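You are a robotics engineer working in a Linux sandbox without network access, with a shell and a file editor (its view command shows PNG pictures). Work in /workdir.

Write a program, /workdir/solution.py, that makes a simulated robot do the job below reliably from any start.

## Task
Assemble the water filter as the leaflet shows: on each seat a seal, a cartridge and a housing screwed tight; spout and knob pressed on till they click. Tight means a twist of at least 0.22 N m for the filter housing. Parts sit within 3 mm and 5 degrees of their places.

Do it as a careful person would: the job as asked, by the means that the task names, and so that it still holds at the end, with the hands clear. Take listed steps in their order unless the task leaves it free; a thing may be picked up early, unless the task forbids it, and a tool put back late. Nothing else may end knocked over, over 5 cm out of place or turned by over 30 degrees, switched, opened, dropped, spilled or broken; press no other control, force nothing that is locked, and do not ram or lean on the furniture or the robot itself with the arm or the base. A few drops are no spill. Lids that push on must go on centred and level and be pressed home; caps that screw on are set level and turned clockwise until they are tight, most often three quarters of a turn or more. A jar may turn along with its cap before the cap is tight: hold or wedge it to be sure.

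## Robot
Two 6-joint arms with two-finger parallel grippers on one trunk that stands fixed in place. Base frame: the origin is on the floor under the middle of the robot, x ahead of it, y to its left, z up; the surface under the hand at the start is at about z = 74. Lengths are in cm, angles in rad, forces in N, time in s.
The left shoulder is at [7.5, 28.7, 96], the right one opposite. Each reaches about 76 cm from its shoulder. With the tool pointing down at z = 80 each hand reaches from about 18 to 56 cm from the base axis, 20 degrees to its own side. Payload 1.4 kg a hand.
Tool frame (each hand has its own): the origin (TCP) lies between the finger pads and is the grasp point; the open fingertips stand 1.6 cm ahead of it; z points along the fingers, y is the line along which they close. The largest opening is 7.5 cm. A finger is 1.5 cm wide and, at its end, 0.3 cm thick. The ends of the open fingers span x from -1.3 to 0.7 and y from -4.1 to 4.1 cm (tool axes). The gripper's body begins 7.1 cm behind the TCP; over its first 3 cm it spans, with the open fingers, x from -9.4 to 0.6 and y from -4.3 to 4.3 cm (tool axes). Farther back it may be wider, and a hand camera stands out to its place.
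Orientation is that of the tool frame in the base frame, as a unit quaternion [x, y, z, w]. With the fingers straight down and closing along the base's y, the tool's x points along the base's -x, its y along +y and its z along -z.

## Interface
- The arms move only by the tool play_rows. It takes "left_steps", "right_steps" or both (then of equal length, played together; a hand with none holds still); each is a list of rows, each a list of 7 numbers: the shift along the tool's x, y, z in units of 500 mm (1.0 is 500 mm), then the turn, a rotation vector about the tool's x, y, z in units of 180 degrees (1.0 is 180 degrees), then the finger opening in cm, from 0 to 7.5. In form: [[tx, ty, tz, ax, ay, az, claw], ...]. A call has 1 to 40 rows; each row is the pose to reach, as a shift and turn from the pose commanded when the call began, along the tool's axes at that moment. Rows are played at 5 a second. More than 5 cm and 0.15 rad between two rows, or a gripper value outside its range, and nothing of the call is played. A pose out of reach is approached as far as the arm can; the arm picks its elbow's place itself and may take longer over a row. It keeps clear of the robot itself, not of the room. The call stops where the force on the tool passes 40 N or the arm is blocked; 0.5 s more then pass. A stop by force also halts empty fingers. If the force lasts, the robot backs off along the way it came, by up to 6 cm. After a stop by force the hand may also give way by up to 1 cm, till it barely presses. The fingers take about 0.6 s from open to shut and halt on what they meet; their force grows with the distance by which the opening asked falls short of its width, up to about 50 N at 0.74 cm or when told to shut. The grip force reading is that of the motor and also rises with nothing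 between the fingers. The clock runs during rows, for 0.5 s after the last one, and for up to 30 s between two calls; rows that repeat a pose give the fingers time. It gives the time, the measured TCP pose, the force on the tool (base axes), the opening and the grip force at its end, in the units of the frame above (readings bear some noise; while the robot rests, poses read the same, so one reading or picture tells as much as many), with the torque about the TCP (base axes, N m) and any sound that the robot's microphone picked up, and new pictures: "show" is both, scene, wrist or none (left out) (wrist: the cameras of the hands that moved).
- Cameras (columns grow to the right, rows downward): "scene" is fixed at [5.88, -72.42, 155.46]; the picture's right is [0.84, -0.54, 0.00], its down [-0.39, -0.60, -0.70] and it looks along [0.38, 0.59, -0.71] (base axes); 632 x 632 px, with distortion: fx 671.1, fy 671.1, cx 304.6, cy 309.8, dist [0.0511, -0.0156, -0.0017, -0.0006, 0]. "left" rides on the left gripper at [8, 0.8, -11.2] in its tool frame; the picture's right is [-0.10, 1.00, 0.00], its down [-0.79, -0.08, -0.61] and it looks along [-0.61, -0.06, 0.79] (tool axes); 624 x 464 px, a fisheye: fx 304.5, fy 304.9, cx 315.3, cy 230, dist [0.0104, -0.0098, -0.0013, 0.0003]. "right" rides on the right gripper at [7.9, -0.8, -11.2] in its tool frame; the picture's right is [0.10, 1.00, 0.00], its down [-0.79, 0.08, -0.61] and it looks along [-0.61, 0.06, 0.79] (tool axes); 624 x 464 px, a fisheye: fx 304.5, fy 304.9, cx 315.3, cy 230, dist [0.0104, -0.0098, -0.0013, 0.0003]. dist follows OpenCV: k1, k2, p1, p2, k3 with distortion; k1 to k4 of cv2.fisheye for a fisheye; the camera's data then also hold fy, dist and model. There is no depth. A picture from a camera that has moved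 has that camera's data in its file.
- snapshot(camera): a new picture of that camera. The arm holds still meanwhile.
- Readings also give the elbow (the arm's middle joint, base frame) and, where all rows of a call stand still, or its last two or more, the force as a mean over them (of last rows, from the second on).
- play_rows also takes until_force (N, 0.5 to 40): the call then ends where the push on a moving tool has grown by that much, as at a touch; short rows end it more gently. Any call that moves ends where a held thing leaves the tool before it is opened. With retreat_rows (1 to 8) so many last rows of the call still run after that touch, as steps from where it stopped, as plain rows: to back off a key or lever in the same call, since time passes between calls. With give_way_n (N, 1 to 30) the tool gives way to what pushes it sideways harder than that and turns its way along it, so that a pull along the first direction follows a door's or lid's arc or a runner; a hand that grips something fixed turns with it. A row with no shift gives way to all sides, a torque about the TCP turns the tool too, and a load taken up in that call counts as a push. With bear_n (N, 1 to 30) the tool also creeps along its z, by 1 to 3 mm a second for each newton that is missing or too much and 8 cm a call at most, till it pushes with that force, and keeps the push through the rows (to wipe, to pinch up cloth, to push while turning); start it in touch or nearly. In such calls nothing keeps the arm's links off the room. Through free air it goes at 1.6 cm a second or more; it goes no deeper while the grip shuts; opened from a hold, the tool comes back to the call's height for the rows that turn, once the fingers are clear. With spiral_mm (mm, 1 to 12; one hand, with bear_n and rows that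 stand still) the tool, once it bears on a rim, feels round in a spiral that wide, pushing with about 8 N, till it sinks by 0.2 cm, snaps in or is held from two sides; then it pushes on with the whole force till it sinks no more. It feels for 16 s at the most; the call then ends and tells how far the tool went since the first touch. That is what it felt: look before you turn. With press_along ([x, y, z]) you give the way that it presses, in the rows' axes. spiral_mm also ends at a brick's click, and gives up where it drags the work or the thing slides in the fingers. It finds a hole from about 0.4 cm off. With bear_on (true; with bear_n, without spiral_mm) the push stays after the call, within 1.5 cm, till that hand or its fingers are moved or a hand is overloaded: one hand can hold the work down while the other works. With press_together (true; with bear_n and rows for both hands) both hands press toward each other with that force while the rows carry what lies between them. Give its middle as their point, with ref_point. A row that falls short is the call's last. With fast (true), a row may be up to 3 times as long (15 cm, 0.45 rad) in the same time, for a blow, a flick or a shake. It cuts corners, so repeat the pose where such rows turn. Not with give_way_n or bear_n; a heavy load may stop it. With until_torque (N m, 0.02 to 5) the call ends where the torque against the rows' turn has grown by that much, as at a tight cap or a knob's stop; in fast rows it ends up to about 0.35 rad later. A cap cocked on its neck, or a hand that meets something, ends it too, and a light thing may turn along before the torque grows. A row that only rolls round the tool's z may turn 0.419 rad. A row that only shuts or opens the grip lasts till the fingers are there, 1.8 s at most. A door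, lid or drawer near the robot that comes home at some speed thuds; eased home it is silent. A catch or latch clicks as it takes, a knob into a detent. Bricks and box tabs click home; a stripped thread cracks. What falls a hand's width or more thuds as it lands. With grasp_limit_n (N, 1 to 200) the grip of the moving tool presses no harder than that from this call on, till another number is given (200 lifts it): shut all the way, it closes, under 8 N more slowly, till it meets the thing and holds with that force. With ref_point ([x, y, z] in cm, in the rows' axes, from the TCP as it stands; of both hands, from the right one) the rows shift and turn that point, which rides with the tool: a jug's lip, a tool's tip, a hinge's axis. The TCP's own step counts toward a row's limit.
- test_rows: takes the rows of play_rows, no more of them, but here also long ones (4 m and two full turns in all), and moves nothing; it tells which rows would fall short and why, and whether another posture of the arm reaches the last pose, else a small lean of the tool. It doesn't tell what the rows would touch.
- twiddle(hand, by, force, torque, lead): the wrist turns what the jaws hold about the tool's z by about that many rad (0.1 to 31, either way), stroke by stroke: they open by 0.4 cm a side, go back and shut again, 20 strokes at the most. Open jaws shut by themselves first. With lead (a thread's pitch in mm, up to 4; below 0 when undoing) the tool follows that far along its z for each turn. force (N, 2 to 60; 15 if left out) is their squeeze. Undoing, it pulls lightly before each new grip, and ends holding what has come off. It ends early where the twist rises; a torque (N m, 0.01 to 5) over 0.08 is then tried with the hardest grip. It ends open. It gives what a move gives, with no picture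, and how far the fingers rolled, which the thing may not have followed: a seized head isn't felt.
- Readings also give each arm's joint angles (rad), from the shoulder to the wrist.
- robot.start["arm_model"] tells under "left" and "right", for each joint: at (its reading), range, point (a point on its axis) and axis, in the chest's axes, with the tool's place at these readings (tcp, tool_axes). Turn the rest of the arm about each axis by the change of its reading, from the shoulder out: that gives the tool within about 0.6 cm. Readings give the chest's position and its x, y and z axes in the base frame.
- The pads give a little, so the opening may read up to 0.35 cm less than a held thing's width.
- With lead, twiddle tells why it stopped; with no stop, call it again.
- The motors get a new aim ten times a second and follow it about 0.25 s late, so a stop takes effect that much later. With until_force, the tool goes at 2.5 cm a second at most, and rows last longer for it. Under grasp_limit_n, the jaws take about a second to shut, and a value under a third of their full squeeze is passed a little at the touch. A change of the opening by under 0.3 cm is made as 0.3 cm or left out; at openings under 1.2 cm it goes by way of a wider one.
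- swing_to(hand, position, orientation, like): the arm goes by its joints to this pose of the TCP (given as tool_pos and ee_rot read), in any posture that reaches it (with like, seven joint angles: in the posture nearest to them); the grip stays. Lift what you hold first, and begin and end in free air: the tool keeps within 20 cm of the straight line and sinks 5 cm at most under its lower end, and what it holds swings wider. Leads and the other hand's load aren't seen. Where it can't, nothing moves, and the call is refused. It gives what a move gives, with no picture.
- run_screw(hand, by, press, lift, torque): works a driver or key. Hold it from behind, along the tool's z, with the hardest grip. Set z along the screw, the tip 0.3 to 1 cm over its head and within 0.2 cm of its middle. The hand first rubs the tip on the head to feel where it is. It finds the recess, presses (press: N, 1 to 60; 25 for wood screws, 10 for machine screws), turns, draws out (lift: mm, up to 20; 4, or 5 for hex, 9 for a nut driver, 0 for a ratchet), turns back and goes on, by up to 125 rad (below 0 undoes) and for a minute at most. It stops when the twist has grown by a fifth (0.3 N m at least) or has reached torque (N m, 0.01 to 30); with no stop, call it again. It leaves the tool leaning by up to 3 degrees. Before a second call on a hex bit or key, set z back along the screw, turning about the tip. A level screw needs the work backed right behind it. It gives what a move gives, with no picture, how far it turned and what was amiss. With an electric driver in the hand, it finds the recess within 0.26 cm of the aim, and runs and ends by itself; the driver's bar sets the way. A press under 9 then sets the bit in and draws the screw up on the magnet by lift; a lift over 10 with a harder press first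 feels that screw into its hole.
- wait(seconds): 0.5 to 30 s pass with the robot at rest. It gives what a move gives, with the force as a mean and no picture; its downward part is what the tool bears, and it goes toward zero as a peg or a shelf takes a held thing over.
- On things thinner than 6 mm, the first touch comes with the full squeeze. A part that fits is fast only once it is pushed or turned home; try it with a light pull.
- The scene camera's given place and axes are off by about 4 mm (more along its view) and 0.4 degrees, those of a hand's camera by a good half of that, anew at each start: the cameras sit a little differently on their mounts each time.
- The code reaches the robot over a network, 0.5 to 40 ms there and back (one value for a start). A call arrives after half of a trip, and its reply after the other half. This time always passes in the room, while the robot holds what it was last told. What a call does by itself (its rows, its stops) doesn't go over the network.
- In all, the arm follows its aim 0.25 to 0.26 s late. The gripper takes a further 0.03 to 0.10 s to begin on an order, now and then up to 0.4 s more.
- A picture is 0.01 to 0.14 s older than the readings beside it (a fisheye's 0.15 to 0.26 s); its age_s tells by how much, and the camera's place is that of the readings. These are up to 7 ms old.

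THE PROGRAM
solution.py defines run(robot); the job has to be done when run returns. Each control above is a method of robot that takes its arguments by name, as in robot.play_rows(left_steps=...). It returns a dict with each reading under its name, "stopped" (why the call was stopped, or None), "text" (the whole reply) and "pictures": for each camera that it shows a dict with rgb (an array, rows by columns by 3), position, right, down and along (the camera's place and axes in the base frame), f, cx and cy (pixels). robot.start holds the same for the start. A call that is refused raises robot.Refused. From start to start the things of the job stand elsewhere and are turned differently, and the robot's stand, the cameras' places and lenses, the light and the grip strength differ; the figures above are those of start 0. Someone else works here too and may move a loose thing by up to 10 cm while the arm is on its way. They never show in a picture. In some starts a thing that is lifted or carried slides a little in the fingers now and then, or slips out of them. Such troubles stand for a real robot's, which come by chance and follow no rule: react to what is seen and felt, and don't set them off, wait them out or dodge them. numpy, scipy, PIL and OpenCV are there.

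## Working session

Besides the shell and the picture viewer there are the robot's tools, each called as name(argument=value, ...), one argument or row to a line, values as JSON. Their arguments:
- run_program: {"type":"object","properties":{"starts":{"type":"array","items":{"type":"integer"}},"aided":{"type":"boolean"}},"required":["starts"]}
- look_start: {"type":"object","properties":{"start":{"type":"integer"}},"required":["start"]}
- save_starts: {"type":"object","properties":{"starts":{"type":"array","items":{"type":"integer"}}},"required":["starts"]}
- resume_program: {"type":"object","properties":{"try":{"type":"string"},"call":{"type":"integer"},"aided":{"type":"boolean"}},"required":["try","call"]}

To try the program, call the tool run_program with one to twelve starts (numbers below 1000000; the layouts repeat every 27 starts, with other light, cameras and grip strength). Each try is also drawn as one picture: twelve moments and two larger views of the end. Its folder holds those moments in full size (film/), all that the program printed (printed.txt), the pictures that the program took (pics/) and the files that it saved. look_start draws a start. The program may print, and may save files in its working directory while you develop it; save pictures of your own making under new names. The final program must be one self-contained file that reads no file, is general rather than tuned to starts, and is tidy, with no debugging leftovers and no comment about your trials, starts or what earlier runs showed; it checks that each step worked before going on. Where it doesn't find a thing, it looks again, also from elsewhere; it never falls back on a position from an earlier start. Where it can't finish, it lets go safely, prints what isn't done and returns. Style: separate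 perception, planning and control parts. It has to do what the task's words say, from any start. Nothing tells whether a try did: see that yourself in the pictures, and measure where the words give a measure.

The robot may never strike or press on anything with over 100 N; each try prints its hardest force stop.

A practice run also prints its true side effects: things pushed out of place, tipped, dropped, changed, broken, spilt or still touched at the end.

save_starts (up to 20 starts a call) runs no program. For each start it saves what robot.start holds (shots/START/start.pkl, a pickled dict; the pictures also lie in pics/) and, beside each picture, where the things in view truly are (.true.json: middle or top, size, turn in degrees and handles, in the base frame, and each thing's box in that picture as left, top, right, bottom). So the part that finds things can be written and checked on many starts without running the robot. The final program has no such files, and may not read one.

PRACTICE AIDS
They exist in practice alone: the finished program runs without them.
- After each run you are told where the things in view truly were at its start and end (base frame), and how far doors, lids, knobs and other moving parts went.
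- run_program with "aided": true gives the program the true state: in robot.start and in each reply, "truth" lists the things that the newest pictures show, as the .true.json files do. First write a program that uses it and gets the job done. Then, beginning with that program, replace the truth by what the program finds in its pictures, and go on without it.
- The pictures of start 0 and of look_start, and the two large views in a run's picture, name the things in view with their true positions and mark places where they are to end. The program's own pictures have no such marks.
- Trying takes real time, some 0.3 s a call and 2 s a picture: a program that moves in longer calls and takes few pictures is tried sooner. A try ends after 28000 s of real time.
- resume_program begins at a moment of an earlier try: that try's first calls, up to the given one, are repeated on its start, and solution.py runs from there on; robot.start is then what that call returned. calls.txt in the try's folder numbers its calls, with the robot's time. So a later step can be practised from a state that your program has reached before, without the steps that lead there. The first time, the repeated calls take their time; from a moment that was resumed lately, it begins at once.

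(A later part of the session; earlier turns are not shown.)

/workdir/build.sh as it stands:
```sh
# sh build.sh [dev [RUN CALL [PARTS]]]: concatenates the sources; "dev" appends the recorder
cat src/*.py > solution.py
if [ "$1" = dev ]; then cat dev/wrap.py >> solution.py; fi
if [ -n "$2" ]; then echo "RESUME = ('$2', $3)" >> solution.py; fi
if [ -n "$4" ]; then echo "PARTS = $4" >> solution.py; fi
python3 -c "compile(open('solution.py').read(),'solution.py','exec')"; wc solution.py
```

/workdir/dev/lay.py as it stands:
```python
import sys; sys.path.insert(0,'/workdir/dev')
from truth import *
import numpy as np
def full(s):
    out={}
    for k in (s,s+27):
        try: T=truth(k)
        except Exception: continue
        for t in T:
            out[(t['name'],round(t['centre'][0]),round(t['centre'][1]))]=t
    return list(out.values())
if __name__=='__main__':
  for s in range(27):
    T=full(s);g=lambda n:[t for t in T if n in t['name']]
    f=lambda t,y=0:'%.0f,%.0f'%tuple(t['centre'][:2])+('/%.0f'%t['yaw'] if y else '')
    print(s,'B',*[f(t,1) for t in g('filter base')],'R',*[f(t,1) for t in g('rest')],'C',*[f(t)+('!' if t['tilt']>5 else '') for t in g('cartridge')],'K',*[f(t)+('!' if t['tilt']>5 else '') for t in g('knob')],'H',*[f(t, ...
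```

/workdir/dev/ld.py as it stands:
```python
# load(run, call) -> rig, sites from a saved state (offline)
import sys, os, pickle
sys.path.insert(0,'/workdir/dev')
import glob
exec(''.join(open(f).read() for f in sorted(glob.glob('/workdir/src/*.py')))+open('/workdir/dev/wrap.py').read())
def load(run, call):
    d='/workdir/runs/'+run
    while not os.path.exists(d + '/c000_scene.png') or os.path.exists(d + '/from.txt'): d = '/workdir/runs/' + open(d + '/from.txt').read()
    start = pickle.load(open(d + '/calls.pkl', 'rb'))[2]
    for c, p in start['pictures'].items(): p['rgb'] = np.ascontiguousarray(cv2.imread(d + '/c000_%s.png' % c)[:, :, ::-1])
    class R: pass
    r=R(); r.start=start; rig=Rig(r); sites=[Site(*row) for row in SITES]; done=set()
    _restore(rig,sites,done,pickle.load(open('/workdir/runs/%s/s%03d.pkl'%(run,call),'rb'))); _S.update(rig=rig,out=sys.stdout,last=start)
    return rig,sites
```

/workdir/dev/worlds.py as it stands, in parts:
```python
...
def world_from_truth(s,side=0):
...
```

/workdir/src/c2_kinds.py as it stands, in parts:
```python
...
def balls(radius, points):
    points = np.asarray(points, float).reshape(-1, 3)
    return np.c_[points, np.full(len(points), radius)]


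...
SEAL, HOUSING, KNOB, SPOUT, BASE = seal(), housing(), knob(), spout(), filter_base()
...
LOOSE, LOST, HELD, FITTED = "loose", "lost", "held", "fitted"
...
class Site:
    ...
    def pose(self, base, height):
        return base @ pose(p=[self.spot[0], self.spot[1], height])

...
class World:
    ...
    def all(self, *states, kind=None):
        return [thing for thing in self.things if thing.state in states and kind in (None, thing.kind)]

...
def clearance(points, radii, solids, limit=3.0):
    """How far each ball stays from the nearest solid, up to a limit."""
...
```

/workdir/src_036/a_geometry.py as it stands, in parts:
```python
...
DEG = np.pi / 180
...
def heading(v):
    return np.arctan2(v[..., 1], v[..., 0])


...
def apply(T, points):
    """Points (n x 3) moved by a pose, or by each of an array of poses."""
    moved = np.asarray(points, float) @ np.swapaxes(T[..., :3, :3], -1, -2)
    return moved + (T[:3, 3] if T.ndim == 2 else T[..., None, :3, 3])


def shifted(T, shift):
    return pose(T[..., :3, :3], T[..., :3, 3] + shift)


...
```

```bash
cd /workdir; cat dev/fake.py; cat src/f_paths.py
```

```text
# kinematic stand-in with perfect perception: tests the logic and the planning on a layout
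import sys,os,io,time
exec(open('/workdir/dev/an3.py').read());exec(open('/workdir/dev/worlds.py').read())
class Fake:
    offline=1
    class Refused(Exception): pass
    def __init__(s,n):
        s.start=start(n);s.m={k:ArmModel(s.start,k) for k in SIDES};s.T={k:s.m[k].nominal.tool(s.m[k].motor_state(s.start)) for k in s.m};s.r=dict(s.start);s.t=0;s.calls=s.pics=0;s.turn=0;s.hits=[];s.least=9
    def snapshot(s,**kw): s.pics+=1;return dict(text='',pictures=s.r['pictures'])
    def play_rows(s,**kw):
        r=dict(s.r,stopped=None,heard=None);s.calls+=1;s.pics+=kw.get('show')=='wrist'
        for k in s.m:
            if k+'_steps' in kw:
                rows=np.array(kw[k+'_steps']);assert 1<=len(rows)<=40 and 0<=rows[:,6].min() and rows[:,6].max()<=7.5
                D=pose(rot(rows[:,3:6]*np.pi),rows[:,:3]*50);P=np.concatenate([np.eye(4)[None],D]);E=inv(P[:-1])@P[1:]
                assert norm(E[:,:3,3]).max()<5 and norm(rotvec(E[:,:3,:3])).max()<.15,(norm(E[:,:3,3]).max(),norm(rotvec(E[:,:3,:3])).max())
                m=s.m[k];Q=m.nominal.joints(s.T[k]@D)[0];s.T[k]=s.T[k]@D[-1];a=np.zeros(7);a[m.used]=Q[-1]*m.sign+m.zero;arm=_S['rig'].arms[k];w=_S['rig'].world
                o=rows[-1,6] or ((arm.held_width or 0) if 'grasp_limit_n' in kw or s.r[k+'_opening']==arm.held_width else 0)
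                who=[f.function for f in __import__('inspect').stack(0)[:14]] if 0 else []
                f=sys._getframe()
                while f: who.append(f.f_code.co_name);f=f.f_back
                if w.base and 'press' not in who:
                    pts,rad,_=arm_balls(arm.model,Q,o,arm.load_balls if 'travel' in who else NO_LOAD);c=clearance(pts,rad,_S['rig'].obstacles(arm) if 'travel' in who or 'park' in who else [x for x in w.solids(arm.load,*[t for t in w.things if t is not w.base and norm(t.centre-arm.tool[:3,3])<9])]).min(1)
                    if c.min()<(.3 if 'travel' in who or 'park' in who else -.1): s.hits.append('%d:%s:%.1f'%(s.calls,[x for x in who if x in('travel','park','take_hold','let_go','turn_once','slip_over_peg','set_on_neck','confirm_spout','settle_seal','hook_seal','set_down','pick_up','screw_tight','press_home','fit')][0],c.min()))
                tw=0
                if 'until_torque' in kw: s.turn+=gap(P[0],P[-1])[1] if len(P)<3 else norm(rotvec(E[:,:3,:3])).sum()
                if s.turn>6*np.pi: tw=.6;s.turn=0
                if 'press' in who: r['heard']='snap'
                r[k+'_ft_torque']=[0,0,tw];r[k+'_joint angles']=list(a);r[k+'_tool_pos']=list(s.T[k][:3,3]);r[k+'_opening']=o;s.t+=.2*len(rows)+.5
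        r['time']=s.t;s.r=r;return r
class V: pass
def _view(s,name,p,r):
    v=V();v.side=name
    if name in SIDES: m=s.models[name];v.joints=m.motor_state(r);v.tool=m.tool(v.joints);v.eye=m.camera(v.joints)[:3,3];v.cover=lambda h:0
    return v
Eyes.view=_view
follow=follow_spout=lambda w,v,t:t.pose
triangulate=lambda w,v:None
hook_heading=lambda v,s,e:e
review=lambda w,v:False
sight_base=lambda w,v,k=None:w.base.pose
fit_held=lambda w,v,t,g:g
def fit_seated(w,v,s,b):
    T=inv(w.base.pose)@s.thing.pose
    if s.kind is HOUSING and getattr(s,'seen',0): T[2,3]=3.6
    s.seen=1;return T
def _sv(rig):
    rig.tour();w=world_from_truth(N);rig.world.__dict__.update(w.__dict__)
Rig.survey=_sv;Rig.search=lambda r,k:0
exec(compile(open('/workdir/dev/wrap.py').read(),'wrap.py','exec'))
os.makedirs('/tmp/fake',exist_ok=True)
for N in map(int,sys.argv[1:]):
    _S.update(n=0,depth=0,out=open('/tmp/fake/%d.txt'%N,'w'));R=Fake(N);t0=time.process_time();run(R);print('layout',N,'t%.0f calls %d pics %d cpu %.0f'%(R.t,R.calls,R.pics,time.process_time()-t0),*R.hits,flush=True)


# ======================================================================================
# Planning: where to look from, how to get there and how to turn a part on its site
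# ======================================================================================

VIEW_TURNS = (ROUND[:, None, None] @ ry(-np.radians([0, 15, 30, 45, 58]))[:, None] @ DOWN
              @ rz(np.radians([0, -45, 45, -90, 90]))).reshape(-1, 3, 3)
EXITS = box_corners((0, 5), (0, 4, 9, 15, 24), (0, 8, 18))      # back along the fingers, up, in toward the shoulder
CRUISE = TABLE + 11.5     # no loose thing is as tall as this, seen or not
STROKE_STEP = 5 * DEG
PRESS_FORCES = (22, 28, 34)
HOOK_DEPTH = 0.33         # so far a seal's far side hangs below the top of its neck
# The fingertips' way at a seal that hangs on its neck: distances from the axis and heights over the deck.
PUSH_IN = ((4.7, 4), (4.7, 0.1), (3.0, 0.1), (3.5, 0.5), (3.5, 4))
DRAW_DOWN = ((2.1, 5), (2.1, 2.7), (2.1, 1.7), (2.1, 1.45), (2.8, 1.25), (2.55, 0.5), (2.7, 4))
SURVEY = (((24, 12, 110), 5, 34), ((39, 16, 102), -8, 30), ((42, 44, 104), -62, 38), ((22, 38, 110), -12, 44))
SURVEY_SHIFTS = ((0, 0, 0), (-2, -5, 3))


def viewpoint(eye, bearing, dip):
    """The pose of a hand's camera that looks down by an angle; its pictures are upside down."""
    return pose(rz(bearing) @ ry(dip) @ np.array([Y, Z, X]).T, eye)


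def survey_poses(model, shift):
    """Tool poses from which a hand's camera sees the table; SURVEY lists the left one's eye, bearing and dip."""
    hand = HANDS[model.side]
    return [viewpoint(np.add(eye, shift) * [1, hand, 1], hand * bearing * DEG, dip * DEG) @ inv(model.mount)
            for eye, bearing, dip in SURVEY]


def parking(side):
    return pose(DOWN, [25, 45 * HANDS[side], 98])


def plan_view(model, target, distance, like, solids, screens, load=NO_LOAD, unlike=()):
    """The price and the tool's pose for a clear look at a point: near one posture, and away from earlier eyes."""
    tools = np.concatenate([backed(pose(VIEW_TURNS, target), distance * k) for k in (1, 1.4)])
    prices = reach_price(model, tools[:, None])
    tools, prices = tools[np.isfinite(prices)], prices[np.isfinite(prices)]
    if not len(tools):
        return np.inf, None
    q, eyes = model.solve(tools)[0], (tools @ model.mount)[:, :3, 3]
    points, radii, _ = arm_balls(model, q, WIDEST, load)
    room = clearance(points, radii, solids, 3).min(1)
    low = np.maximum(CRUISE - (points[..., 2] - radii).min(1), 0)
    marks = target + 2 * np.vstack([spokes(4), Z])
    rays = marks[:, None] + np.linspace(0.1, 0.8, 12)[:, None] * (eyes[:, None, None] - marks[:, None])
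    screened = (clearance(rays, 0, screens, 0.1).min(-1) < 0).mean(-1)
    sight = eyes - target
    prices += (np.where(room > 1, 3 - room, np.inf) + 0.3 * low + 4 * screened + 0.05 * norm(sight)
               + 5 * np.maximum(0.62 - unit(sight)[:, 2], 0) + 0.6 * norm(q - like))
    for eye in unlike:
        prices += 5 * np.maximum(1 - angle_between(sight, eye - target) / (45 * DEG), 0)
    return prices.min(), tools[prices.argmin()]


def sweep_prices(model, starts, ends, opening, load, solids):
    """For straight moves of the joints: the price of each, and the least room on it."""
    q = starts[:, None] + np.linspace(0, 1, 15)[:, None] * (ends - starts)[:, None]
    points, radii, _ = arm_balls(model, q, opening, load)
    room = clearance(points, radii, solids, 3)
    steps = np.diff(points, axis=1)
    crowded = 30 * (1 - np.minimum(room[:, 1:], room[:, :-1]) / 3) ** 2
    low = 3 * np.clip((CRUISE - (points[:, 1:, :, 2] + points[:, :-1, :, 2]) / 2 + radii) / 3, 0, 1)
    prices = norm(steps).mean(-1) + (norm(steps) * crowded).max(-1) + (norm(steps[..., :2]) * low).max(-1)
    return prices.sum(1), room.min((1, 2))


def exits(model, q):
    """Postures that lead up and out of the clutter round a posture."""
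    tool = model.tool(q)
    inward = unit((model.true.origin - tool[:3, 3]) * [1, 1, 0])
    postures, margin = model.solve(shifted(tool, EXITS[1:] @ [-tool[:3, 2], Z, inward]))
    raised = q - np.outer([0, 0.2, 0.45], np.eye(6)[1])
    return np.vstack([raised, postures[margin > 0.05]])


def plan_transit(model, start, goal, opening, load, solids):
    """Postures that lead from one posture to another, above and round all that is known."""
    sweep = partial(sweep_prices, model, opening=opening, load=load, solids=solids)
    ways = [exits(model, end) for end in (start, goal)]
    (out, out_room), (into, in_room) = [sweep(np.tile(way[0], (len(way), 1)), way) for way in ways]
    if in_room[0] < -0.5:
        raise Mishap("there is no room for the hand")
    places = [model.tool(way)[:, :3, 3] for way in ways]
    bounds = out[:, None] + into + 0.8 * norm(places[0][:, None] - places[1])
    order = np.argsort(bounds, None)
    best, least = None, np.inf
    for batch in np.array_split(order, 1 + len(order) // 30):
        i, j = np.unravel_index(batch, bounds.shape)
        if bounds[i[0], j[0]] > least:
            break
        prices, room = sweep(ways[0][i], ways[1][j])
        room = np.min([room, out_room[i], in_room[j]], 0)
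        prices = np.where(room > min(0.4, out_room[0], in_room[0]) - 0.4, prices + out[i] + into[j], np.inf)
        if prices.min() < least:
            best, least = (i[prices.argmin()], j[prices.argmin()]), prices.min()
    if best is None:
        raise Mishap("there is no free way for the arm")
    return [start] + [ways[k][i] for k, i in enumerate(best) if i] + [goal]


def paced(model, postures, step=4.0, turn=0.135):
    """Rows that lead through postures, slowing down at each."""
    rows = []
    for a, b in itertools.pairwise(postures):
        fine = np.linspace(0, 1, 41)
        tools = model.nominal.tool(a + fine[:, None] * (b - a))
        moves = inv(tools[:-1]) @ tools[1:]
        effort = np.maximum(norm(moves[:, :3, 3]) / step, norm(rotvec(moves[:, :3, :3])) / turn)
        effort = np.r_[0, np.cumsum(np.maximum(effort, abs(b - a).max() / 40 / 0.2) + 1e-6)]
        pace = np.r_[0.5, np.ones(int(effort[-1])), 0.5]
        rows += list(a + np.interp(np.cumsum(pace) / pace.sum() * effort[-1], effort, fine)[:, None] * (b - a))
    return rows


def aligned(tool, grip, goal):
    """The pose near a tool's pose that puts the held part's axis and origin on those of a goal."""
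    held = tool @ grip
    tool = turned(tool, turn_onto(held[:3, 2], goal[:3, 2]), held[:3, 3])
    return shifted(tool, goal[:3, 3] - held[:3, 3])


def hooking(tool, grip, neck_top, pull, height):
    """The tool's pose with a seal's far side hanging over a neck, pulled toward the fingers by some way.

    The fingertips stay at a height over the neck. The seal tilts no more than it must, or it would jam.
    """
    held = tool @ grip
    out = tool[:3, 1] * np.sign(tool[:3, 1] @ (tool[:3, 3] - held[:3, 3]))
    out, up = unit(out * [1, 1, 0]), neck_top[:3, 2]
    below = max(-apply(inv(grip), box_corners((-0.65, 0.65), (0,), (1.6,)))[:, 2].min(), 0)
    slope = (below + HOOK_DEPTH) / (2 * SEAL_INNER)
    centre = neck_top[:3, 3] + pull * out + (height + below - slope * SEAL_INNER) * up
    return aligned(tool, grip, pose(turn_onto(Z, unit(up - slope * out)), centre))


@dataclass
class Stroke:
    """One turn of a part on its site, from gripping it to letting go."""
    price: float
    side: str
    angle: float
    tools: np.ndarray
    width: float
    opening: float


def press_price(model, tools, point):
    """What it costs that the aim for a hard press, far behind the tool, comes near the robot's own body."""
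    q = model.pushing(model.solve(tools)[0], -PRESS_FORCES[-1] * Z, point)
    points, radii, _ = arm_balls(model, q, 0)
    return 1 - clearance(points, radii, FURNITURE[1:], 1).min(-1)


def plan_stroke(model, thing, angle, solids):
    """A stroke that turns a part about its axis by as much of an angle as the arm can, or None."""
    grasps, way = thing.kind.turning, np.copysign(STROKE_STEP, angle)
    tools = thing.pose @ pose(rz(np.arange(72) * way))[:, None] @ grasps.poses
    prices = work_prices(model, tools, grasps.opening, grasps.price, solids, lambda T: T[:, None])
    ends = prices + work_prices(model, tools, grasps.opening, np.where(np.isfinite(prices), 0, np.inf), solids,
                                lambda T: np.stack([backed(T, STANDOFF / 2), backed(T)], 1))
    starts = ends.copy()
    if thing.kind is SPOUT:
        starts[np.cos(np.arange(72) * way) < -0.1] = np.inf
    if thing.kind is not HOUSING:
        ends += 2 * press_price(model, tools, thing.pose[:3, 3])
    wanted = min(int(np.ceil(abs(angle) / STROKE_STEP)), 44)
    best, worst = None, prices
    for steps in range(wanted + 1):
        worst = np.maximum(worst, np.roll(prices, -steps, 0))
        total = worst + (starts + np.roll(ends, -steps, 0)) / 4 + 4 * np.log((wanted + 0.2) / (steps + 0.2))
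        i, g = np.unravel_index(total.argmin(), total.shape)
        if total[i, g] < (best.price if best else np.inf) and (steps or not wanted):
            size = min(abs(angle), steps * STROKE_STEP)
            turns = i * way + np.linspace(0, np.sign(angle) * size, int(np.ceil(size / 0.125)) + 1)
            best = Stroke(total[i, g], model.side, size, thing.pose @ pose(rz(turns)) @ grasps.poses[g],
                          grasps.width[g], grasps.opening[g])
    return best


def swivel(world, thing):
    """The turn that points a part along the filter base, by way of the side that is away from the robot."""
    return 0.0 if thing.kind.round else heading(world.base.pose[:3, 0]) - heading(thing.pose[:3, 0])


def plan_touch(model, seat, side, stations, solids):
    """The price and the poses that lead the shut fingertips through stations on one side of a seat."""
    turns = rz(heading(side)) @ ROUND[:, None] @ ry(-np.radians([0, 10, 20, 30, 38, 45, 52])) @ DOWN
    turns = turns.reshape(-1, 3, 3)
    tips = seat + (abs(side @ turns) @ [0.65, 0.4, 0])[:, None] * side + 0.65 * abs(turns[:, 2, :1]) * Z
    tools, shifts = backed(pose(turns, tips), 1.6), np.array(stations) @ [side, Z]
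    prices = 2 * (1 - abs(side @ turns)[:, 1]) - turns[:, 2, 0]
    prices = work_prices(model, tools, 0, prices, solids, lambda T: shifted(T[:, None], shifts[[-2, 0, 1, -1]]), 0.1)
    return prices.min(), shifted(tools[prices.argmin()], shifts)
```

```bash
cd /workdir; awk '$1>=268 && $1<=296' /tmp/fake/2.txt | cut -c1-160; echo; awk '$1>=236 && $1<=244' /tmp/fake/0.txt | cut -c1-160
```

```text
268  sight_base [0. 0. 0.] 0.0   
270  shut w2.68 of 2.68 
271 !!  snap 
271 press 22 N clicks 1 
271 let_go lag [0. 0. 0.]
273 ===== spout t841 cpu14
273 plan_leg right 7.8 [62.01 -9.98 75.5] lean26 o2.4 -> [34.16 -34.05 76.24] lean26 
277 triangulate loose [62.01 -9.98 75.5] tilt 94.0 roll 0.0   
277 plan_leg right 7.8 [62.01 -9.98 75.5] lean26 o2.4 -> [34.16 -34.05 76.24] lean26 
277 pick_up t857
277  follow_spout spout [0. 0. 0.]   
278  follow_spout spout [0. 0. 0.]   
280  shut w0.78 of 0.78 
281  fit_held KEPT  w0.78 
281 plan_leg none 
281 plan_rest right 0.8 [62.01 -9.98 79.5]  o2.4 -> [28.85 -28.86 76.49] lean26 
282 fit_held KEPT  w0.78 
282 set_down t875
283  fit_held KEPT  w0.78 
284  let_go lag [-0. 0. 0.]
286 plan_leg right 2.1 [28. -26. 75.86] lean31 o2.4 -> site lean62 
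289 triangulate loose [28. -26. 75.86] tilt 93.5 roll -0.0   
289 plan_leg right 2.1 [28. -26. 75.86] lean31 o2.4 -> site lean62 
289 pick_up t899
289  follow_spout spout [0. 0. 0.]   
290  follow_spout spout [0. 0. 0.]   
292  shut w0.78 of 0.78 
293  fit_held KEPT  w0.78 
293 plan_leg right 2.1 [28. -26. 79.86] lean31 o2.4 -> site lean61 
294 fit_held KEPT  w0.78 
294 sight_base [0. 0. 0.] 0.0  held at [13.5 -9.09 12.42] tilt [-0. 30.] 
294 put_on t917
295  fit_held KEPT  w0.78 
295  fit_held KEPT  w0.78 
295  sight_base [0. 0. 0.] 0.0  held at [13.5 2.26 7.1] tilt [-0. 0.] 
296  fit_held KEPT  w0.78 
296  sight_base [0. 0. 0.] 0.0  held at [13.56 2.07 6.05] tilt [-0. 0.] 

236  shut w5.54 of 5.54 
237  fit_held KEPT  w5.54 
237 plan_leg left 0.3 [32. 28. 80.8] lean40 o7.4 -> site lean51 
238 fit_held KEPT  w5.54 
238 sight_base [0. 0. 0.] 0.0  held at [2.9 -10.05 12.26] tilt [-17. 29.] 
238 put_on t708
239  fit_held KEPT  w5.54 
239  fit_held KEPT  w5.54 
239  sight_base [0. 0. 0.] 0.0  held at [6.1 -0. 13.6] tilt [0. 0.] 
241  fit_held KEPT  w5.54 
241  sight_base [0. 0. 0.] 0.0  held at [6.1 -0. 5.4] tilt [0. 0.] 
243  slide 24 lag [-0. 0. 0.] F [0.2 -0.5 0.4] 
244  let_go lag [-0. 0. -0.]
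```

```bash
cd /workdir; cat > /tmp/k5.py <<'EOF'
exec(open('/workdir/dev/ld.py').read())
exec(open('/workdir/dev/worlds.py').read())
w=world_from_truth(2); sp=w.all(LOOSE,kind=SPOUT)[0]
print(w.base.pose[:3,3], heading(w.base.pose[:3,0])/DEG, sp.pose[:3,3], sp.pose[:3,2], sp.pose[:3,0])
for lift in (0,2,4):
    P=apply(shifted(sp.pose,lift*Z),SPOUT.balls[:,:3]); print(lift,[ (t.kind.name,round(clearance(P,SPOUT.balls[:,3],t.solids).min(),1)) for t in w.things if t is not sp and clearance(P,SPOUT.balls[:,3],t.solids).min()<2])
EOF
python3 /tmp/k5.py; ls -d runs/*start110 runs/*start2 runs/*start29 runs/*start56 runs/*start83 2>/dev/null
```

```text
[43.6 -3.8 74.5] -90.0 [53.65 -9.47 76.06] [ 0.93 -0.36 -0.07] [0.36 0.93 0.  ]
0 []
2 []
4 []
runs/005_start2
runs/030_start29
runs/031_start29
runs/034_start110
```

```bash
cd /workdir; sed -e "s/^                tw=0$/                if w.base and s.calls==281: C=clearance(pts,rad,_S['rig'].obstacles(arm)); print(c.round(1), C.argmin(1), len(rad), [(i,o.frame[:3,3].round(1),o.half) for i,o in enumerate(_S['rig'].obstacles(arm)) if clearance(pts,rad,[o]).min()<0], who[:8], arm.model.tool(Q)[:,:3,3].round(0).tolist())\n                tw=0/" dev/fake.py > /tmp/fake2.py; python3 /tmp/fake2.py 2 | cut -c1-1500
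```

```text
[-2.2 -0.3  1.8  1.2  0.3  1.   3.   3.   3.   3.   3.   3.   3.   3.   3.   3.   3.   3.   3.   3.   3.   3.   3.   3.   3.   3.   3. ] [99 99 99 85 85 85  0  0  0  0  0  0  0  0  0  0  0  0  0  0  0  0  0  0  0  0  0] 118 [(5, array([75.5, -3.8, 87.9]), array([ 6., 22., 16.]))] ['play_rows', 'call', 'play_rows', 'play', 'settle', 'travel', 'views', 'deliver'] [[60.0, -13.0, 81.0], [58.0, -13.0, 82.0], [56.0, -14.0, 83.0], [54.0, -15.0, 84.0], [53.0, -15.0, 84.0], [52.0, -17.0, 85.0], [50.0, -20.0, 87.0], [48.0, -23.0, 88.0], [46.0, -25.0, 90.0], [43.0, -28.0, 91.0], [40.0, -30.0, 92.0], [37.0, -32.0, 93.0], [33.0, -34.0, 94.0], [30.0, -35.0, 95.0], [26.0, -36.0, 96.0], [24.0, -36.0, 96.0], [24.0, -36.0, 95.0], [24.0, -36.0, 93.0], [23.0, -36.0, 93.0], [24.0, -36.0, 93.0], [23.0, -37.0, 93.0], [24.0, -36.0, 93.0], [23.0, -36.0, 93.0], [24.0, -36.0, 93.0], [23.0, -36.0, 93.0], [23.0, -36.0, 93.0], [23.0, -36.0, 93.0]]
The water filter is assembled.
layout 2 t1056 calls 337 pics 118 cpu 22 15:take_hold:-0.2 21:hook_seal:-0.4 23:let_go:-0.1 36:hook_seal:-0.3 38:let_go:-0.1 43:take_hold:-0.1 49:hook_seal:-0.3 51:let_go:-0.1 252:take_hold:-0.1 278:take_hold:-0.4 281:travel:-2.2
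```

```bash
cd /workdir; cp -r src src_041; sh build.sh dev; tail -2 solution.py
```

```text
  2853  17861 138536 solution.py
    except Exception: say(_tb.format_exc()); raise
    say('end t%.0f cpu%.0f' % (_S['last']['time'], _tm.process_time()))
```

run_program(
  starts=[121,122,123,124,125,126,127,128,129,130,131,132],
  aided=false,
)

```text
start 121: the program ran to its end; ended at 1244 s after 386 calls; force stops 0; side effects: none; picture: runs/041_start121/film.png
truly, at the start (base frame, cm): water filter base middle [47.7, 2.6, 77.3], turned -94.0 degrees; sealing ring middle [28.3, 8.2, 75.8], turned -87.0 degrees; white sediment cartridge middle [35.4, 32.0, 77.8], turned -50.0 degrees; sealing ring middle [28.7, -0.3, 75.8], turned -87.0 degrees; black carbon cartridge middle [37.0, 17.7, 77.8], turned -162.0 degrees; sealing ring middle [29.2, -8.8, 75.8], turned -87.0 degrees; orange mineral cartridge middle [60.8, -1.0, 77.8], turned 108.0 degrees; filter housing middle [31.6, -21.8, 76.8], turned -82.0 degrees; filter housing middle [44.7, -27.0, 76.8], turned 46.0 degrees; filter housing middle [30.4, -35.6, 76.8], turned -3.0 degrees; swivel spout middle [68.2, -24.7, 75.1], turned -29.0 degrees; tap knob middle [40.1, 25.6, 74.9], turned -14.0 degrees; seal rest middle [28.7, -0.3, 74.8], turned -87.0 degrees; spout holder middle [61.6, -23.3, 75.5], turned -107.0 degrees
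truly, at the end (base frame, cm): water filter base middle [47.7, 2.6, 77.3], turned -94.0 degrees; sealing ring middle [47.2, -4.5, 77.8], turned -114.0 degrees; white sediment cartridge middle [48.4, 13.0, 82.9], turned -145.0 degrees; sealing ring middle [47.8, 4.3, 77.8], turned -121.0 degrees; black carbon cartridge middle [47.8, 4.2, 82.9], turned 163.0 degrees; sealing ring middle [48.5, 13.1, 77.8], turned -53.0 degrees; orange mineral cartridge middle [47.1, -4.5, 82.9], turned 40.0 degrees; filter housing middle [48.5, 13.0, 83.1], turned -177.0 degrees; filter housing middle [47.2, -4.5, 83.1], turned -55.0 degrees; filter housing middle [47.8, 4.3, 83.1], turned 135.0 degrees; swivel spout middle [48.6, -14.5, 86.2], turned -95.0 degrees; tap knob middle [43.6, -11.7, 79.2], turned 48.0 degrees
housing on seat 1, attempt 1: the housing is not where it was
The water filter is assembled.

start 122: the program ran to its end; ended at 1230 s after 368 calls; force stops 0; side effects: none; picture: runs/041_start122/film.png
truly, at the start (base frame, cm): water filter base middle [41.2, 0.6, 77.3], turned -91.0 degrees; sealing ring middle [28.3, 18.1, 75.8], turned -94.0 degrees; white sediment cartridge middle [56.9, 20.3, 77.8], turned 170.0 degrees; sealing ring middle [27.7, 9.6, 75.8], turned -94.0 degrees; black carbon cartridge middle [45.0, 33.9, 77.8], turned 23.0 degrees; sealing ring middle [27.0, 1.1, 75.8], turned -94.0 degrees; orange mineral cartridge middle [54.5, 10.8, 77.8], turned -7.0 degrees; filter housing middle [37.9, -24.8, 76.8], turned 175.0 degrees; filter housing middle [26.6, -33.4, 76.8], turned -89.0 degrees; filter housing middle [55.6, -10.3, 76.8], turned 22.0 degrees; swivel spout middle [37.1, -40.5, 75.0], turned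 178.0 degrees; tap knob middle [37.3, 50.2, 74.9], turned 88.0 degrees; seal rest middle [27.7, 9.6, 74.8], turned -94.0 degrees; spout holder middle [51.5, -29.0, 75.5], turned -90.0 degrees
truly, at the end (base frame, cm): water filter base middle [41.2, 0.6, 77.3], turned -91.0 degrees; sealing ring middle [41.3, 11.1, 77.8], turned -124.0 degrees; white sediment cartridge middle [41.4, 11.1, 82.9], turned 125.0 degrees; sealing ring middle [41.2, 2.3, 77.8], turned -138.0 degrees; black carbon cartridge middle [41.1, 2.3, 82.9], turned -134.0 degrees; sealing ring middle [41.0, -6.6, 77.8], turned -59.0 degrees; orange mineral cartridge middle [41.0, -6.5, 82.9], turned -87.0 degrees; filter housing middle [41.1, -6.5, 83.1], turned -29.0 degrees; filter housing middle [41.2, 2.3, 83.1], turned 9.0 degrees; filter housing middle [41.3, 11.1, 83.1], turned 180.0 degrees; swivel spout middle [43.2, -16.4, 86.2], turned -90.0 degrees; tap knob middle [38.0, -13.9, 79.2], turned 1.0 degrees; spout holder middle [51.5, -29.0, 75.5], turned -90.0 degrees; seal rest middle [27.5, 9.6, 74.8], turned -94.0 degrees
housing on seat 2, attempt 1: the right arm stopped: stopped in row 6 (right hand): the held thing left the tool; the commanded pose is now the measured one
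The water filter is assembled.

start 123: the program ran to its end; ended at 1221 s after 360 calls; force stops 0; side effects: none; picture: runs/041_start123/film.png
truly, at the start (base frame, cm): water filter base middle [42.3, 7.3, 77.3], turned -93.0 degrees; sealing ring middle [28.7, 16.7, 75.8], turned -97.0 degrees; white sediment cartridge middle [55.2, 7.9, 77.8], turned 35.0 degrees; sealing ring middle [27.6, 8.3, 75.8], turned -97.0 degrees; black carbon cartridge middle [40.3, 31.5, 77.8], turned 95.0 degrees; sealing ring middle [26.5, -0.2, 75.8], turned -97.0 degrees; orange mineral cartridge middle [52.7, 37.0, 77.8], turned -14.0 degrees; filter housing middle [57.3, -5.6, 76.8], turned -121.0 degrees; filter housing middle [49.5, -28.4, 76.8], turned -172.0 degrees; filter housing middle [34.1, -29.4, 76.8], turned -25.0 degrees; swivel spout middle [57.6, -28.1, 75.7], turned 111.0 degrees; tap knob middle [49.5, 49.7, 74.9], turned 61.0 degrees; seal rest middle [27.6, 8.3, 74.8], turned -97.0 degrees; leaflet middle [75.6, 14.5, 87.3], turned -92.0 degrees
truly, at the end (base frame, cm): water filter base middle [42.4, 7.3, 77.3], turned -93.0 degrees; sealing ring middle [42.5, 9.0, 77.8], turned -14.0 degrees; white sediment cartridge middle [43.0, 17.7, 82.9], turned -30.0 degrees; sealing ring middle [42.1, 0.2, 77.8], turned 161.0 degrees; black carbon cartridge middle [42.5, 9.0, 82.9], turned 43.0 degrees; sealing ring middle [42.9, 17.9, 77.8], turned 5.0 degrees; orange mineral cartridge middle [42.0, 0.3, 82.9], turned -111.0 degrees; filter housing middle [42.5, 9.0, 83.1], turned 179.0 degrees; filter housing middle [42.9, 17.8, 83.1], turned 15.0 degrees; filter housing middle [42.0, 0.2, 83.1], turned 169.0 degrees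; swivel spout middle [43.7, -9.8, 86.2], turned -94.0 degrees; tap knob middle [38.6, -7.0, 79.2], turned -80.0 degrees; seal rest middle [27.6, 8.3, 74.8], turned -97.0 degrees
The water filter is assembled.

start 124: the program ran to its end; ended at 2180 s after 623 calls; force stops 0; side effects: none; picture: runs/041_start124/film.png
truly, at the start (base frame, cm): water filter base middle [46.2, 7.2, 77.3], turned -89.0 degrees; sealing ring middle [30.7, 9.7, 75.8], turned -88.0 degrees; white sediment cartridge middle [35.7, 21.1, 77.8], turned -113.0 degrees; sealing ring middle [30.9, 1.2, 75.8], turned -88.0 degrees; black carbon cartridge middle [33.8, 44.4, 77.8], turned -123.0 degrees; sealing ring middle [31.2, -7.3, 75.8], turned -88.0 degrees; orange mineral cartridge middle [61.4, 20.9, 77.8], turned -153.0 degrees; filter housing middle [40.2, -31.5, 76.8], turned 101.0 degrees; filter housing middle [29.5, -22.6, 76.8], turned 35.0 degrees; filter housing middle [42.9, -17.6, 76.8], turned -24.0 degrees; swivel spout middle [59.8, -24.4, 75.2], turned -132.0 degrees; tap knob middle [36.1, 28.6, 74.9], turned 87.0 degrees; seal rest middle [30.9, 1.2, 74.8], turned -88.0 degrees; spout holder middle [59.6, -17.9, 75.5], turned -105.0 degrees
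truly, at the end (base frame, cm): water filter base middle [46.1, 7.2, 77.3], turned -89.0 degrees; sealing ring middle [45.9, 17.7, 77.8], turned -103.0 degrees; white sediment cartridge middle [45.9, 17.7, 82.9], turned 10.0 degrees; sealing ring middle [46.2, 0.1, 77.8], turned 165.0 degrees; black carbon cartridge middle [46.1, 9.0, 82.9], turned 142.0 degrees; sealing ring middle [46.1, 8.9, 77.8], turned -115.0 degrees; orange mineral cartridge middle [46.2, 0.1, 82.9], turned 118.0 degrees; filter housing middle [46.1, 8.9, 83.1], turned -172.0 degrees; filter housing middle [46.3, 0.1, 83.1], turned 176.0 degrees; filter housing middle [45.9, 17.7, 83.1], turned 156.0 degrees; swivel spout middle [48.7, -9.7, 86.2], turned -88.0 degrees; tap knob middle [31.2, -23.8, 74.9], turned -16.0 degrees
housing on seat 2, attempt 1: the filter base has moved
knob, attempt 1: the knob sits badly
knob, attempt 2: the knob has left its site
knob, attempt 3: the knob does not go on
knob, attempt 4: the knob does not go on
knob, attempt 5: the knob does not go on
knob, attempt 6: the knob does not go on
knob, attempt 7: the knob does not go on
Not done: knob

start 125: the program ran to its end; ended at 1282 s after 406 calls; force stops 0; side effects: none; picture: runs/041_start125/film.png
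truly, at the start (base frame, cm): water filter base middle [53.2, 7.5, 77.3], turned -99.0 degrees; sealing ring middle [31.3, 3.8, 75.8], turned -65.0 degrees; white sediment cartridge middle [29.3, 30.7, 77.8], turned 38.0 degrees; sealing ring middle [34.9, -3.9, 75.8], turned -65.0 degrees; black carbon cartridge middle [44.5, 49.5, 77.8], turned -155.0 degrees; sealing ring middle [38.4, -11.6, 75.8], turned -65.0 degrees; orange mineral cartridge middle [49.1, 33.8, 77.8], turned -131.0 degrees; filter housing middle [40.7, -33.2, 76.8], turned 60.0 degrees; filter housing middle [27.9, -23.9, 76.8], turned 173.0 degrees; filter housing middle [29.2, -40.3, 76.8], turned -80.0 degrees; swivel spout middle [52.3, -34.8, 75.6], turned -36.0 degrees; tap knob middle [31.7, 13.6, 74.9], turned -32.0 degrees; seal rest middle [34.9, -3.9, 74.8], turned -65.0 degrees; spout holder middle [52.5, -28.7, 75.5], turned -73.0 degrees
truly, at the end (base frame, cm): water filter base middle [53.2, 7.5, 77.3], turned -100.0 degrees; sealing ring middle [52.0, 0.4, 77.8], turned -170.0 degrees; white sediment cartridge middle [54.9, 17.8, 82.9], turned -63.0 degrees; sealing ring middle [54.9, 17.8, 77.8], turned -104.0 degrees; black carbon cartridge middle [53.4, 9.2, 82.9], turned -174.0 degrees; sealing ring middle [53.4, 9.1, 77.8], turned -75.0 degrees; orange mineral cartridge middle [51.9, 0.5, 82.9], turned 159.0 degrees; filter housing middle [55.0, 17.9, 83.1], turned -78.0 degrees; filter housing middle [51.9, 0.5, 83.1], turned 152.0 degrees; filter housing middle [53.5, 9.2, 83.1], turned 174.0 degrees; swivel spout middle [52.4, -9.6, 86.2], turned -100.0 degrees; tap knob middle [47.7, -6.3, 79.2], turned 117.0 degrees; spout holder middle [52.5, -28.7, 75.5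], turned -73.0 degrees
The water filter is assembled.

start 126: the program ran to its end; ended at 1493 s after 480 calls; force stops 0; side effects: none; picture: runs/041_start126/film.png
truly, at the start (base frame, cm): water filter base middle [64.4, 6.4, 77.3], turned -88.0 degrees; sealing ring middle [39.5, 14.0, 75.8], turned -90.0 degrees; white sediment cartridge middle [62.4, 40.3, 77.8], turned -88.0 degrees; sealing ring middle [39.5, 5.5, 75.8], turned -90.0 degrees; black carbon cartridge middle [51.6, 38.3, 77.8], turned -169.0 degrees; sealing ring middle [39.5, -3.0, 75.8], turned -90.0 degrees; orange mineral cartridge middle [50.5, 46.5, 77.8], turned -66.0 degrees; filter housing middle [35.0, -17.6, 76.8], turned 134.0 degrees; filter housing middle [50.3, -35.7, 76.8], turned -87.0 degrees; filter housing middle [51.2, -13.2, 76.8], turned -69.0 degrees; swivel spout middle [33.2, -27.1, 74.4], turned 32.0 degrees; tap knob middle [41.1, 21.4, 74.9], turned -85.0 degrees; seal rest middle [39.5, 5.5, 74.8], turned -90.0 degrees
truly, at the end (base frame, cm): water filter base middle [64.6, 6.3, 77.3], turned -88.0 degrees; sealing ring middle [64.2, 16.8, 77.8], turned -14.0 degrees; white sediment cartridge middle [64.2, 16.7, 82.9], turned -146.0 degrees; sealing ring middle [64.6, 8.0, 77.8], turned -88.0 degrees; black carbon cartridge middle [64.6, 8.0, 82.9], turned 119.0 degrees; sealing ring middle [64.9, -0.8, 77.8], turned -72.0 degrees; orange mineral cartridge middle [64.8, -0.8, 82.9], turned -150.0 degrees; filter housing middle [64.5, 8.0, 83.1], turned -160.0 degrees; filter housing middle [64.8, -0.8, 83.1], turned 170.0 degrees; filter housing middle [64.2, 16.8, 83.1], turned 127.0 degrees; swivel spout middle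 [67.5, -10.6, 86.2], turned -86.0 degrees; tap knob middle [62.1, -8.3, 79.2], turned -94.0 degrees
seal on seat 3, attempt 1: the filter base has moved
seal on seat 3, attempt 2: the filter base has moved
seal on seat 3, attempt 3: the filter base has moved
seal on seat 3, attempt 4: the filter base has moved
seal on seat 3, attempt 5: the filter base has moved
seal on seat 3, attempt 6: the filter base has moved
The water filter is assembled.

start 127: the program ran to its end; ended at 1272 s after 376 calls; force stops 0; side effects: none; picture: runs/041_start127/film.png
truly, at the start (base frame, cm): water filter base middle [43.0, 11.0, 77.3], turned -90.0 degrees; sealing ring middle [26.4, 24.2, 75.8], turned -78.0 degrees; white sediment cartridge middle [56.3, 47.8, 77.8], turned 58.0 degrees; sealing ring middle [28.1, 15.9, 75.8], turned -78.0 degrees; black carbon cartridge middle [28.2, 38.0, 77.8], turned 147.0 degrees; sealing ring middle [29.8, 7.6, 75.8], turned -78.0 degrees; orange mineral cartridge middle [46.8, 42.6, 77.8], turned 89.0 degrees; filter housing middle [38.2, -17.9, 76.8], turned -67.0 degrees; filter housing middle [28.9, -19.2, 76.8], turned 93.0 degrees; filter housing middle [60.3, -14.8, 76.8], turned -149.0 degrees; swivel spout middle [54.6, -1.2, 75.0], turned -28.0 degrees; tap knob middle [41.9, 43.5, 74.9], turned -96.0 degrees; seal rest middle [28.1, 15.9, 74.8], turned -78.0 degrees; spout holder middle [51.5, -19.0, 75.5], turned -90.0 degrees
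truly, at the end (base frame, cm): water filter base middle [43.0, 11.0, 77.3], turned -90.0 degrees; sealing ring middle [42.9, 3.9, 77.8], turned -137.0 degrees; white sediment cartridge middle [43.1, 21.6, 82.9], turned -33.0 degrees; sealing ring middle [43.0, 12.7, 77.8], turned -109.0 degrees; black carbon cartridge middle [43.0, 12.7, 82.9], turned 116.0 degrees; sealing ring middle [43.1, 21.5, 77.8], turned -110.0 degrees; orange mineral cartridge middle [43.0, 4.0, 82.9], turned 44.0 degrees; filter housing middle [43.0, 12.7, 83.1], turned 169.0 degrees; filter housing middle [43.0, 21.5, 83.1], turned -129.0 degrees; filter housing middle [43.0, 3.9, 83.1], turned -59.0 degrees; swivel spout middle [45.2, -6.0, 86.2], turned -89.0 degrees; tap knob middle [40.0, -3.5, 79.2], turned -131.0 degrees; seal rest middle [28.1, 15.9, 74.8], turned -79.0 degrees; spout holder middle [51.4, -19.0, 75.5], turned -90.0 degrees
spout, attempt 1: the filter base has moved
spout, attempt 2: the filter base has moved
The water filter is assembled.

start 128: the program ran to its end; ended at 1157 s after 353 calls; force stops 0; side effects: none; picture: runs/041_start128/film.png
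truly, at the start (base frame, cm): water filter base middle [44.7, -7.7, 77.3], turned -96.0 degrees; sealing ring middle [28.0, 5.2, 75.8], turned -98.0 degrees; white sediment cartridge middle [56.4, 6.7, 77.8], turned -98.0 degrees; sealing ring middle [26.9, -3.2, 75.8], turned -98.0 degrees; black carbon cartridge middle [44.1, 17.2, 77.8], turned -55.0 degrees; sealing ring middle [25.7, -11.7, 75.8], turned -98.0 degrees; orange mineral cartridge middle [32.1, 16.8, 77.8], turned 73.0 degrees; filter housing middle [40.7, -33.3, 76.8], turned -15.0 degrees; filter housing middle [29.9, -37.1, 76.8], turned 86.0 degrees; filter housing middle [28.2, -23.6, 76.8], turned 91.0 degrees; swivel spout middle [48.1, -43.9, 75.0], turned 32.0 degrees; tap knob middle [25.0, 37.3, 74.9], turned 134.0 degrees; seal rest middle [26.9, -3.2, 74.8], turned -98.0 degrees; spout holder middle [55.1, -38.4, 75.5], turned -103.0 degrees; leaflet middle [71.7, -8.1, 87.3], turned -88.0 degrees
truly, at the end (base frame, cm): water filter base middle [44.7, -7.7, 77.3], turned -97.0 degrees; sealing ring middle [43.9, -14.7, 77.8], turned -75.0 degrees; white sediment cartridge middle [45.9, 2.7, 82.9], turned 176.0 degrees; sealing ring middle [44.9, -6.0, 77.8], turned 155.0 degrees; black carbon cartridge middle [44.9, -6.0, 82.9], turned -104.0 degrees; sealing ring middle [45.9, 2.7, 77.8], turned -133.0 degrees; orange mineral cartridge middle [43.9, -14.7, 82.9], turned -22.0 degrees; filter housing middle [43.9, -14.7, 83.1], turned 174.0 degrees; filter housing middle [45.9, 2.7, 83.1], turned 155.0 degrees; filter housing middle [44.9, -6.0, 83.1], turned 135.0 degrees; swivel spout middle [44.9, -24.8, 86.2], turned -97.0 degrees; tap knob middle [40.0, -21.7, 79.2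], turned 37.0 degrees; spout holder middle [55.1, -38.4, 75.5], turned -103.0 degrees
The water filter is assembled.

start 129: the program ran to its end; ended at 1278 s after 388 calls; force stops 0; side effects: none; picture: runs/041_start129/film.png
truly, at the start (base frame, cm): water filter base middle [47.0, -4.0, 77.3], turned -91.0 degrees; sealing ring middle [31.3, 0.1, 75.8], turned -81.0 degrees; white sediment cartridge middle [65.9, 25.4, 77.8], turned -91.0 degrees; sealing ring middle [32.7, -8.3, 75.8], turned -81.0 degrees; black carbon cartridge middle [42.5, 34.4, 77.8], turned 146.0 degrees; sealing ring middle [34.1, -16.6, 75.8], turned -81.0 degrees; orange mineral cartridge middle [59.8, 13.4, 77.8], turned -134.0 degrees; filter housing middle [61.9, -21.1, 76.8], turned -3.0 degrees; filter housing middle [31.8, -28.5, 76.8], turned 63.0 degrees; filter housing middle [40.7, -30.1, 76.8], turned 152.0 degrees; swivel spout middle [36.2, -41.3, 75.0], turned -3.0 degrees; tap knob middle [49.2, 34.9, 74.9], turned -170.0 degrees; seal rest middle [32.7, -8.3, 74.8], turned -81.0 degrees; spout holder middle [56.5, -34.0, 75.5], turned -90.0 degrees
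truly, at the end (base frame, cm): water filter base middle [47.0, -4.0, 77.3], turned -91.0 degrees; sealing ring middle [47.0, -2.2, 77.8], turned -174.0 degrees; white sediment cartridge middle [47.2, 6.5, 82.9], turned 168.0 degrees; sealing ring middle [47.2, 6.5, 77.8], turned -78.0 degrees; black carbon cartridge middle [47.0, -2.3, 82.9], turned 70.0 degrees; sealing ring middle [46.9, -11.1, 77.8], turned 124.0 degrees; orange mineral cartridge middle [46.9, -11.1, 82.9], turned 151.0 degrees; filter housing middle [46.9, -11.1, 83.1], turned 180.0 degrees; filter housing middle [47.2, 6.5, 83.1], turned 157.0 degrees; filter housing middle [47.0, -2.3, 83.1], turned 159.0 degrees; swivel spout middle [48.9, -21.0, 86.2], turned -91.0 degrees; tap knob middle [43.7, -18.4, 79.2], turned 179.0 degrees; spout holder middle [56.5, -34.0, 75.5], turned -90.0 degrees; seal rest middle [32.7, -8.3, 74.8], turned -81.0 degrees
orange cartridge, attempt 1: the orange cartridge is not where it was
The water filter is assembled.

start 130: the program ran to its end; ended at 1369 s after 433 calls; force stops 0; side effects: none; picture: runs/041_start130/film.png
truly, at the start (base frame, cm): water filter base middle [55.0, 8.4, 77.3], turned -100.0 degrees; sealing ring middle [31.0, 4.1, 75.8], turned -85.0 degrees; white sediment cartridge middle [41.3, 7.8, 77.8], turned -9.0 degrees; sealing ring middle [31.8, -4.4, 75.8], turned -85.0 degrees; black carbon cartridge middle [45.0, 47.6, 77.8], turned 161.0 degrees; sealing ring middle [32.5, -12.9, 75.8], turned -85.0 degrees; orange mineral cartridge middle [54.9, 37.8, 77.8], turned -139.0 degrees; filter housing middle [44.4, -17.3, 76.8], turned 148.0 degrees; filter housing middle [31.5, -26.1, 76.8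], turned 23.0 degrees; filter housing middle [45.1, -35.9, 76.8], turned 155.0 degrees; swivel spout middle [65.4, -23.2, 75.7], turned 127.0 degrees; tap knob middle [36.9, 17.4, 74.9], turned -137.0 degrees; seal rest middle [31.8, -4.4, 74.8], turned -85.0 degrees; spout holder middle [58.2, -31.7, 75.5], turned -95.0 degrees
truly, at the end (base frame, cm): water filter base middle [55.0, 8.4, 77.3], turned -100.0 degrees; sealing ring middle [53.7, 1.4, 77.8], turned -36.0 degrees; white sediment cartridge middle [56.9, 18.7, 82.9], turned -109.0 degrees; sealing ring middle [56.8, 18.7, 77.8], turned -40.0 degrees; black carbon cartridge middle [55.3, 10.1, 82.9], turned 71.0 degrees; sealing ring middle [55.3, 10.2, 77.8], turned 7.0 degrees; orange mineral cartridge middle [53.7, 1.5, 82.9], turned -161.0 degrees; filter housing middle [55.3, 10.1, 83.1], turned -116.0 degrees; filter housing middle [56.9, 18.8, 83.1], turned 115.0 degrees; filter housing middle [53.7, 1.4, 83.1], turned -83.0 degrees; swivel spout middle [54.1, -8.7, 86.2], turned -100.0 degrees; tap knob middle [49.4, -5.3, 79.2], turned 172.0 degrees; spout holder middle [58.2, -31.7, 75.5], turned -95.0 degrees
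The water filter is assembled.

start 131: the program ran to its end; ended at 1279 s after 424 calls; force stops 0; side effects: none; picture: runs/041_start131/film.png
truly, at the start (base frame, cm): water filter base middle [58.5, -4.3, 77.3], turned 89.0 degrees; sealing ring middle [44.3, 0.7, 75.8], turned -99.0 degrees; white sediment cartridge middle [44.9, 19.4, 77.8], turned 105.0 degrees; sealing ring middle [43.0, -7.7, 75.8], turned -99.0 degrees; black carbon cartridge middle [51.8, 30.5, 77.8], turned -32.0 degrees; sealing ring middle [41.7, -16.1, 75.8], turned -99.0 degrees; orange mineral cartridge middle [67.7, 20.1, 77.8], turned -75.0 degrees; filter housing middle [66.5, -34.0, 76.8], turned -7.0 degrees; filter housing middle [42.4, -33.0, 76.8], turned 66.0 degrees; filter housing middle [29.7, -17.9, 76.8], turned -11.0 degrees; swivel spout middle [46.3, -48.3, 75.0], turned 43.0 degrees; tap knob middle [48.1, 12.8, 74.9], turned 68.0 degrees; seal rest middle [43.0, -7.7, 74.8], turned -99.0 degrees; spout holder middle [55.7, -34.0, 75.5], turned -82.0 degrees
truly, at the end (base frame, cm): water filter base middle [58.3, -4.2, 77.3], turned 90.0 degrees; sealing ring middle [58.3, 3.0, 77.8], turned -7.0 degrees; white sediment cartridge middle [58.3, -14.7, 82.9], turned 22.0 degrees; sealing ring middle [58.2, -14.8, 77.8], turned -173.0 degrees; black carbon cartridge middle [58.4, -5.9, 82.9], turned -1.0 degrees; sealing ring middle [58.3, -6.0, 77.8], turned 171.0 degrees; orange mineral cartridge middle [58.4, 3.0, 82.9], turned -120.0 degrees; filter housing middle [58.2, -14.7, 83.1], turned 163.0 degrees; filter housing middle [58.3, 2.9, 83.1], turned 167.0 degrees; filter housing middle [58.3, -5.9, 83.1], turned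 138.0 degrees; swivel spout middle [56.2, 12.8, 86.2], turned 89.0 degrees; tap knob middle [61.4, 10.3, 79.2], turned -45.0 degrees; spout holder middle [55.7, -34.0, 75.5], turned -82.0 degrees
housing on seat 1, attempt 1: the housing binds before it is home
The water filter is assembled.

start 132: the program ran to its end; ended at 1156 s after 374 calls; force stops 0; side effects: none; picture: runs/041_start132/film.png
truly, at the start (base frame, cm): water filter base middle [50.9, 2.8, 77.3], turned -101.0 degrees; sealing ring middle [36.1, 13.3, 75.8], turned -88.0 degrees; white sediment cartridge middle [36.5, 30.9, 77.8], turned -156.0 degrees; sealing ring middle [36.4, 4.8, 75.8], turned -88.0 degrees; black carbon cartridge middle [52.7, 48.9, 77.8], turned -144.0 degrees; sealing ring middle [36.6, -3.7, 75.8], turned -88.0 degrees; orange mineral cartridge middle [61.0, 27.2, 77.8], turned -11.0 degrees; filter housing middle [36.1, -28.2, 76.8], turned 100.0 degrees; filter housing middle [30.7, -14.0, 76.8], turned 12.0 degrees; filter housing middle [51.6, -44.2, 76.8], turned -113.0 degrees; swivel spout middle [50.5, -31.9, 76.2], turned 32.0 degrees; tap knob middle [28.0, 5.1, 74.9], turned 94.0 degrees; seal rest middle [36.4, 4.8, 74.8], turned -88.0 degrees; spout holder middle [59.1, -33.9, 75.5], turned -94.0 degrees
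truly, at the end (base frame, cm): water filter base middle [50.9, 2.8, 77.3], turned -101.0 degrees; sealing ring middle [51.2, 4.5, 77.8], turned -176.0 degrees; white sediment cartridge middle [53.0, 13.0, 82.9], turned 107.0 degrees; sealing ring middle [49.5, -4.1, 77.8], turned -63.0 degrees; black carbon cartridge middle [51.2, 4.4, 82.9], turned 160.0 degrees; sealing ring middle [53.0, 13.1, 77.8], turned -110.0 degrees; orange mineral cartridge middle [49.5, -4.2, 82.9], turned -37.0 degrees; filter housing middle [49.5, -4.2, 83.1], turned 161.0 degrees; filter housing middle [53.0, 13.0, 83.1], turned 162.0 degrees; filter housing middle [51.3, 4.4, 83.1], turned 163.0 degrees; swivel spout middle [49.7, -14.3, 86.2], turned -100.0 degrees; tap knob middle [45.1, -10.9, 79.2], turned 12.0 degrees; spout holder middle [59.1, -33.9, 75.5], turned -94.0 degrees
The water filter is assembled.
```

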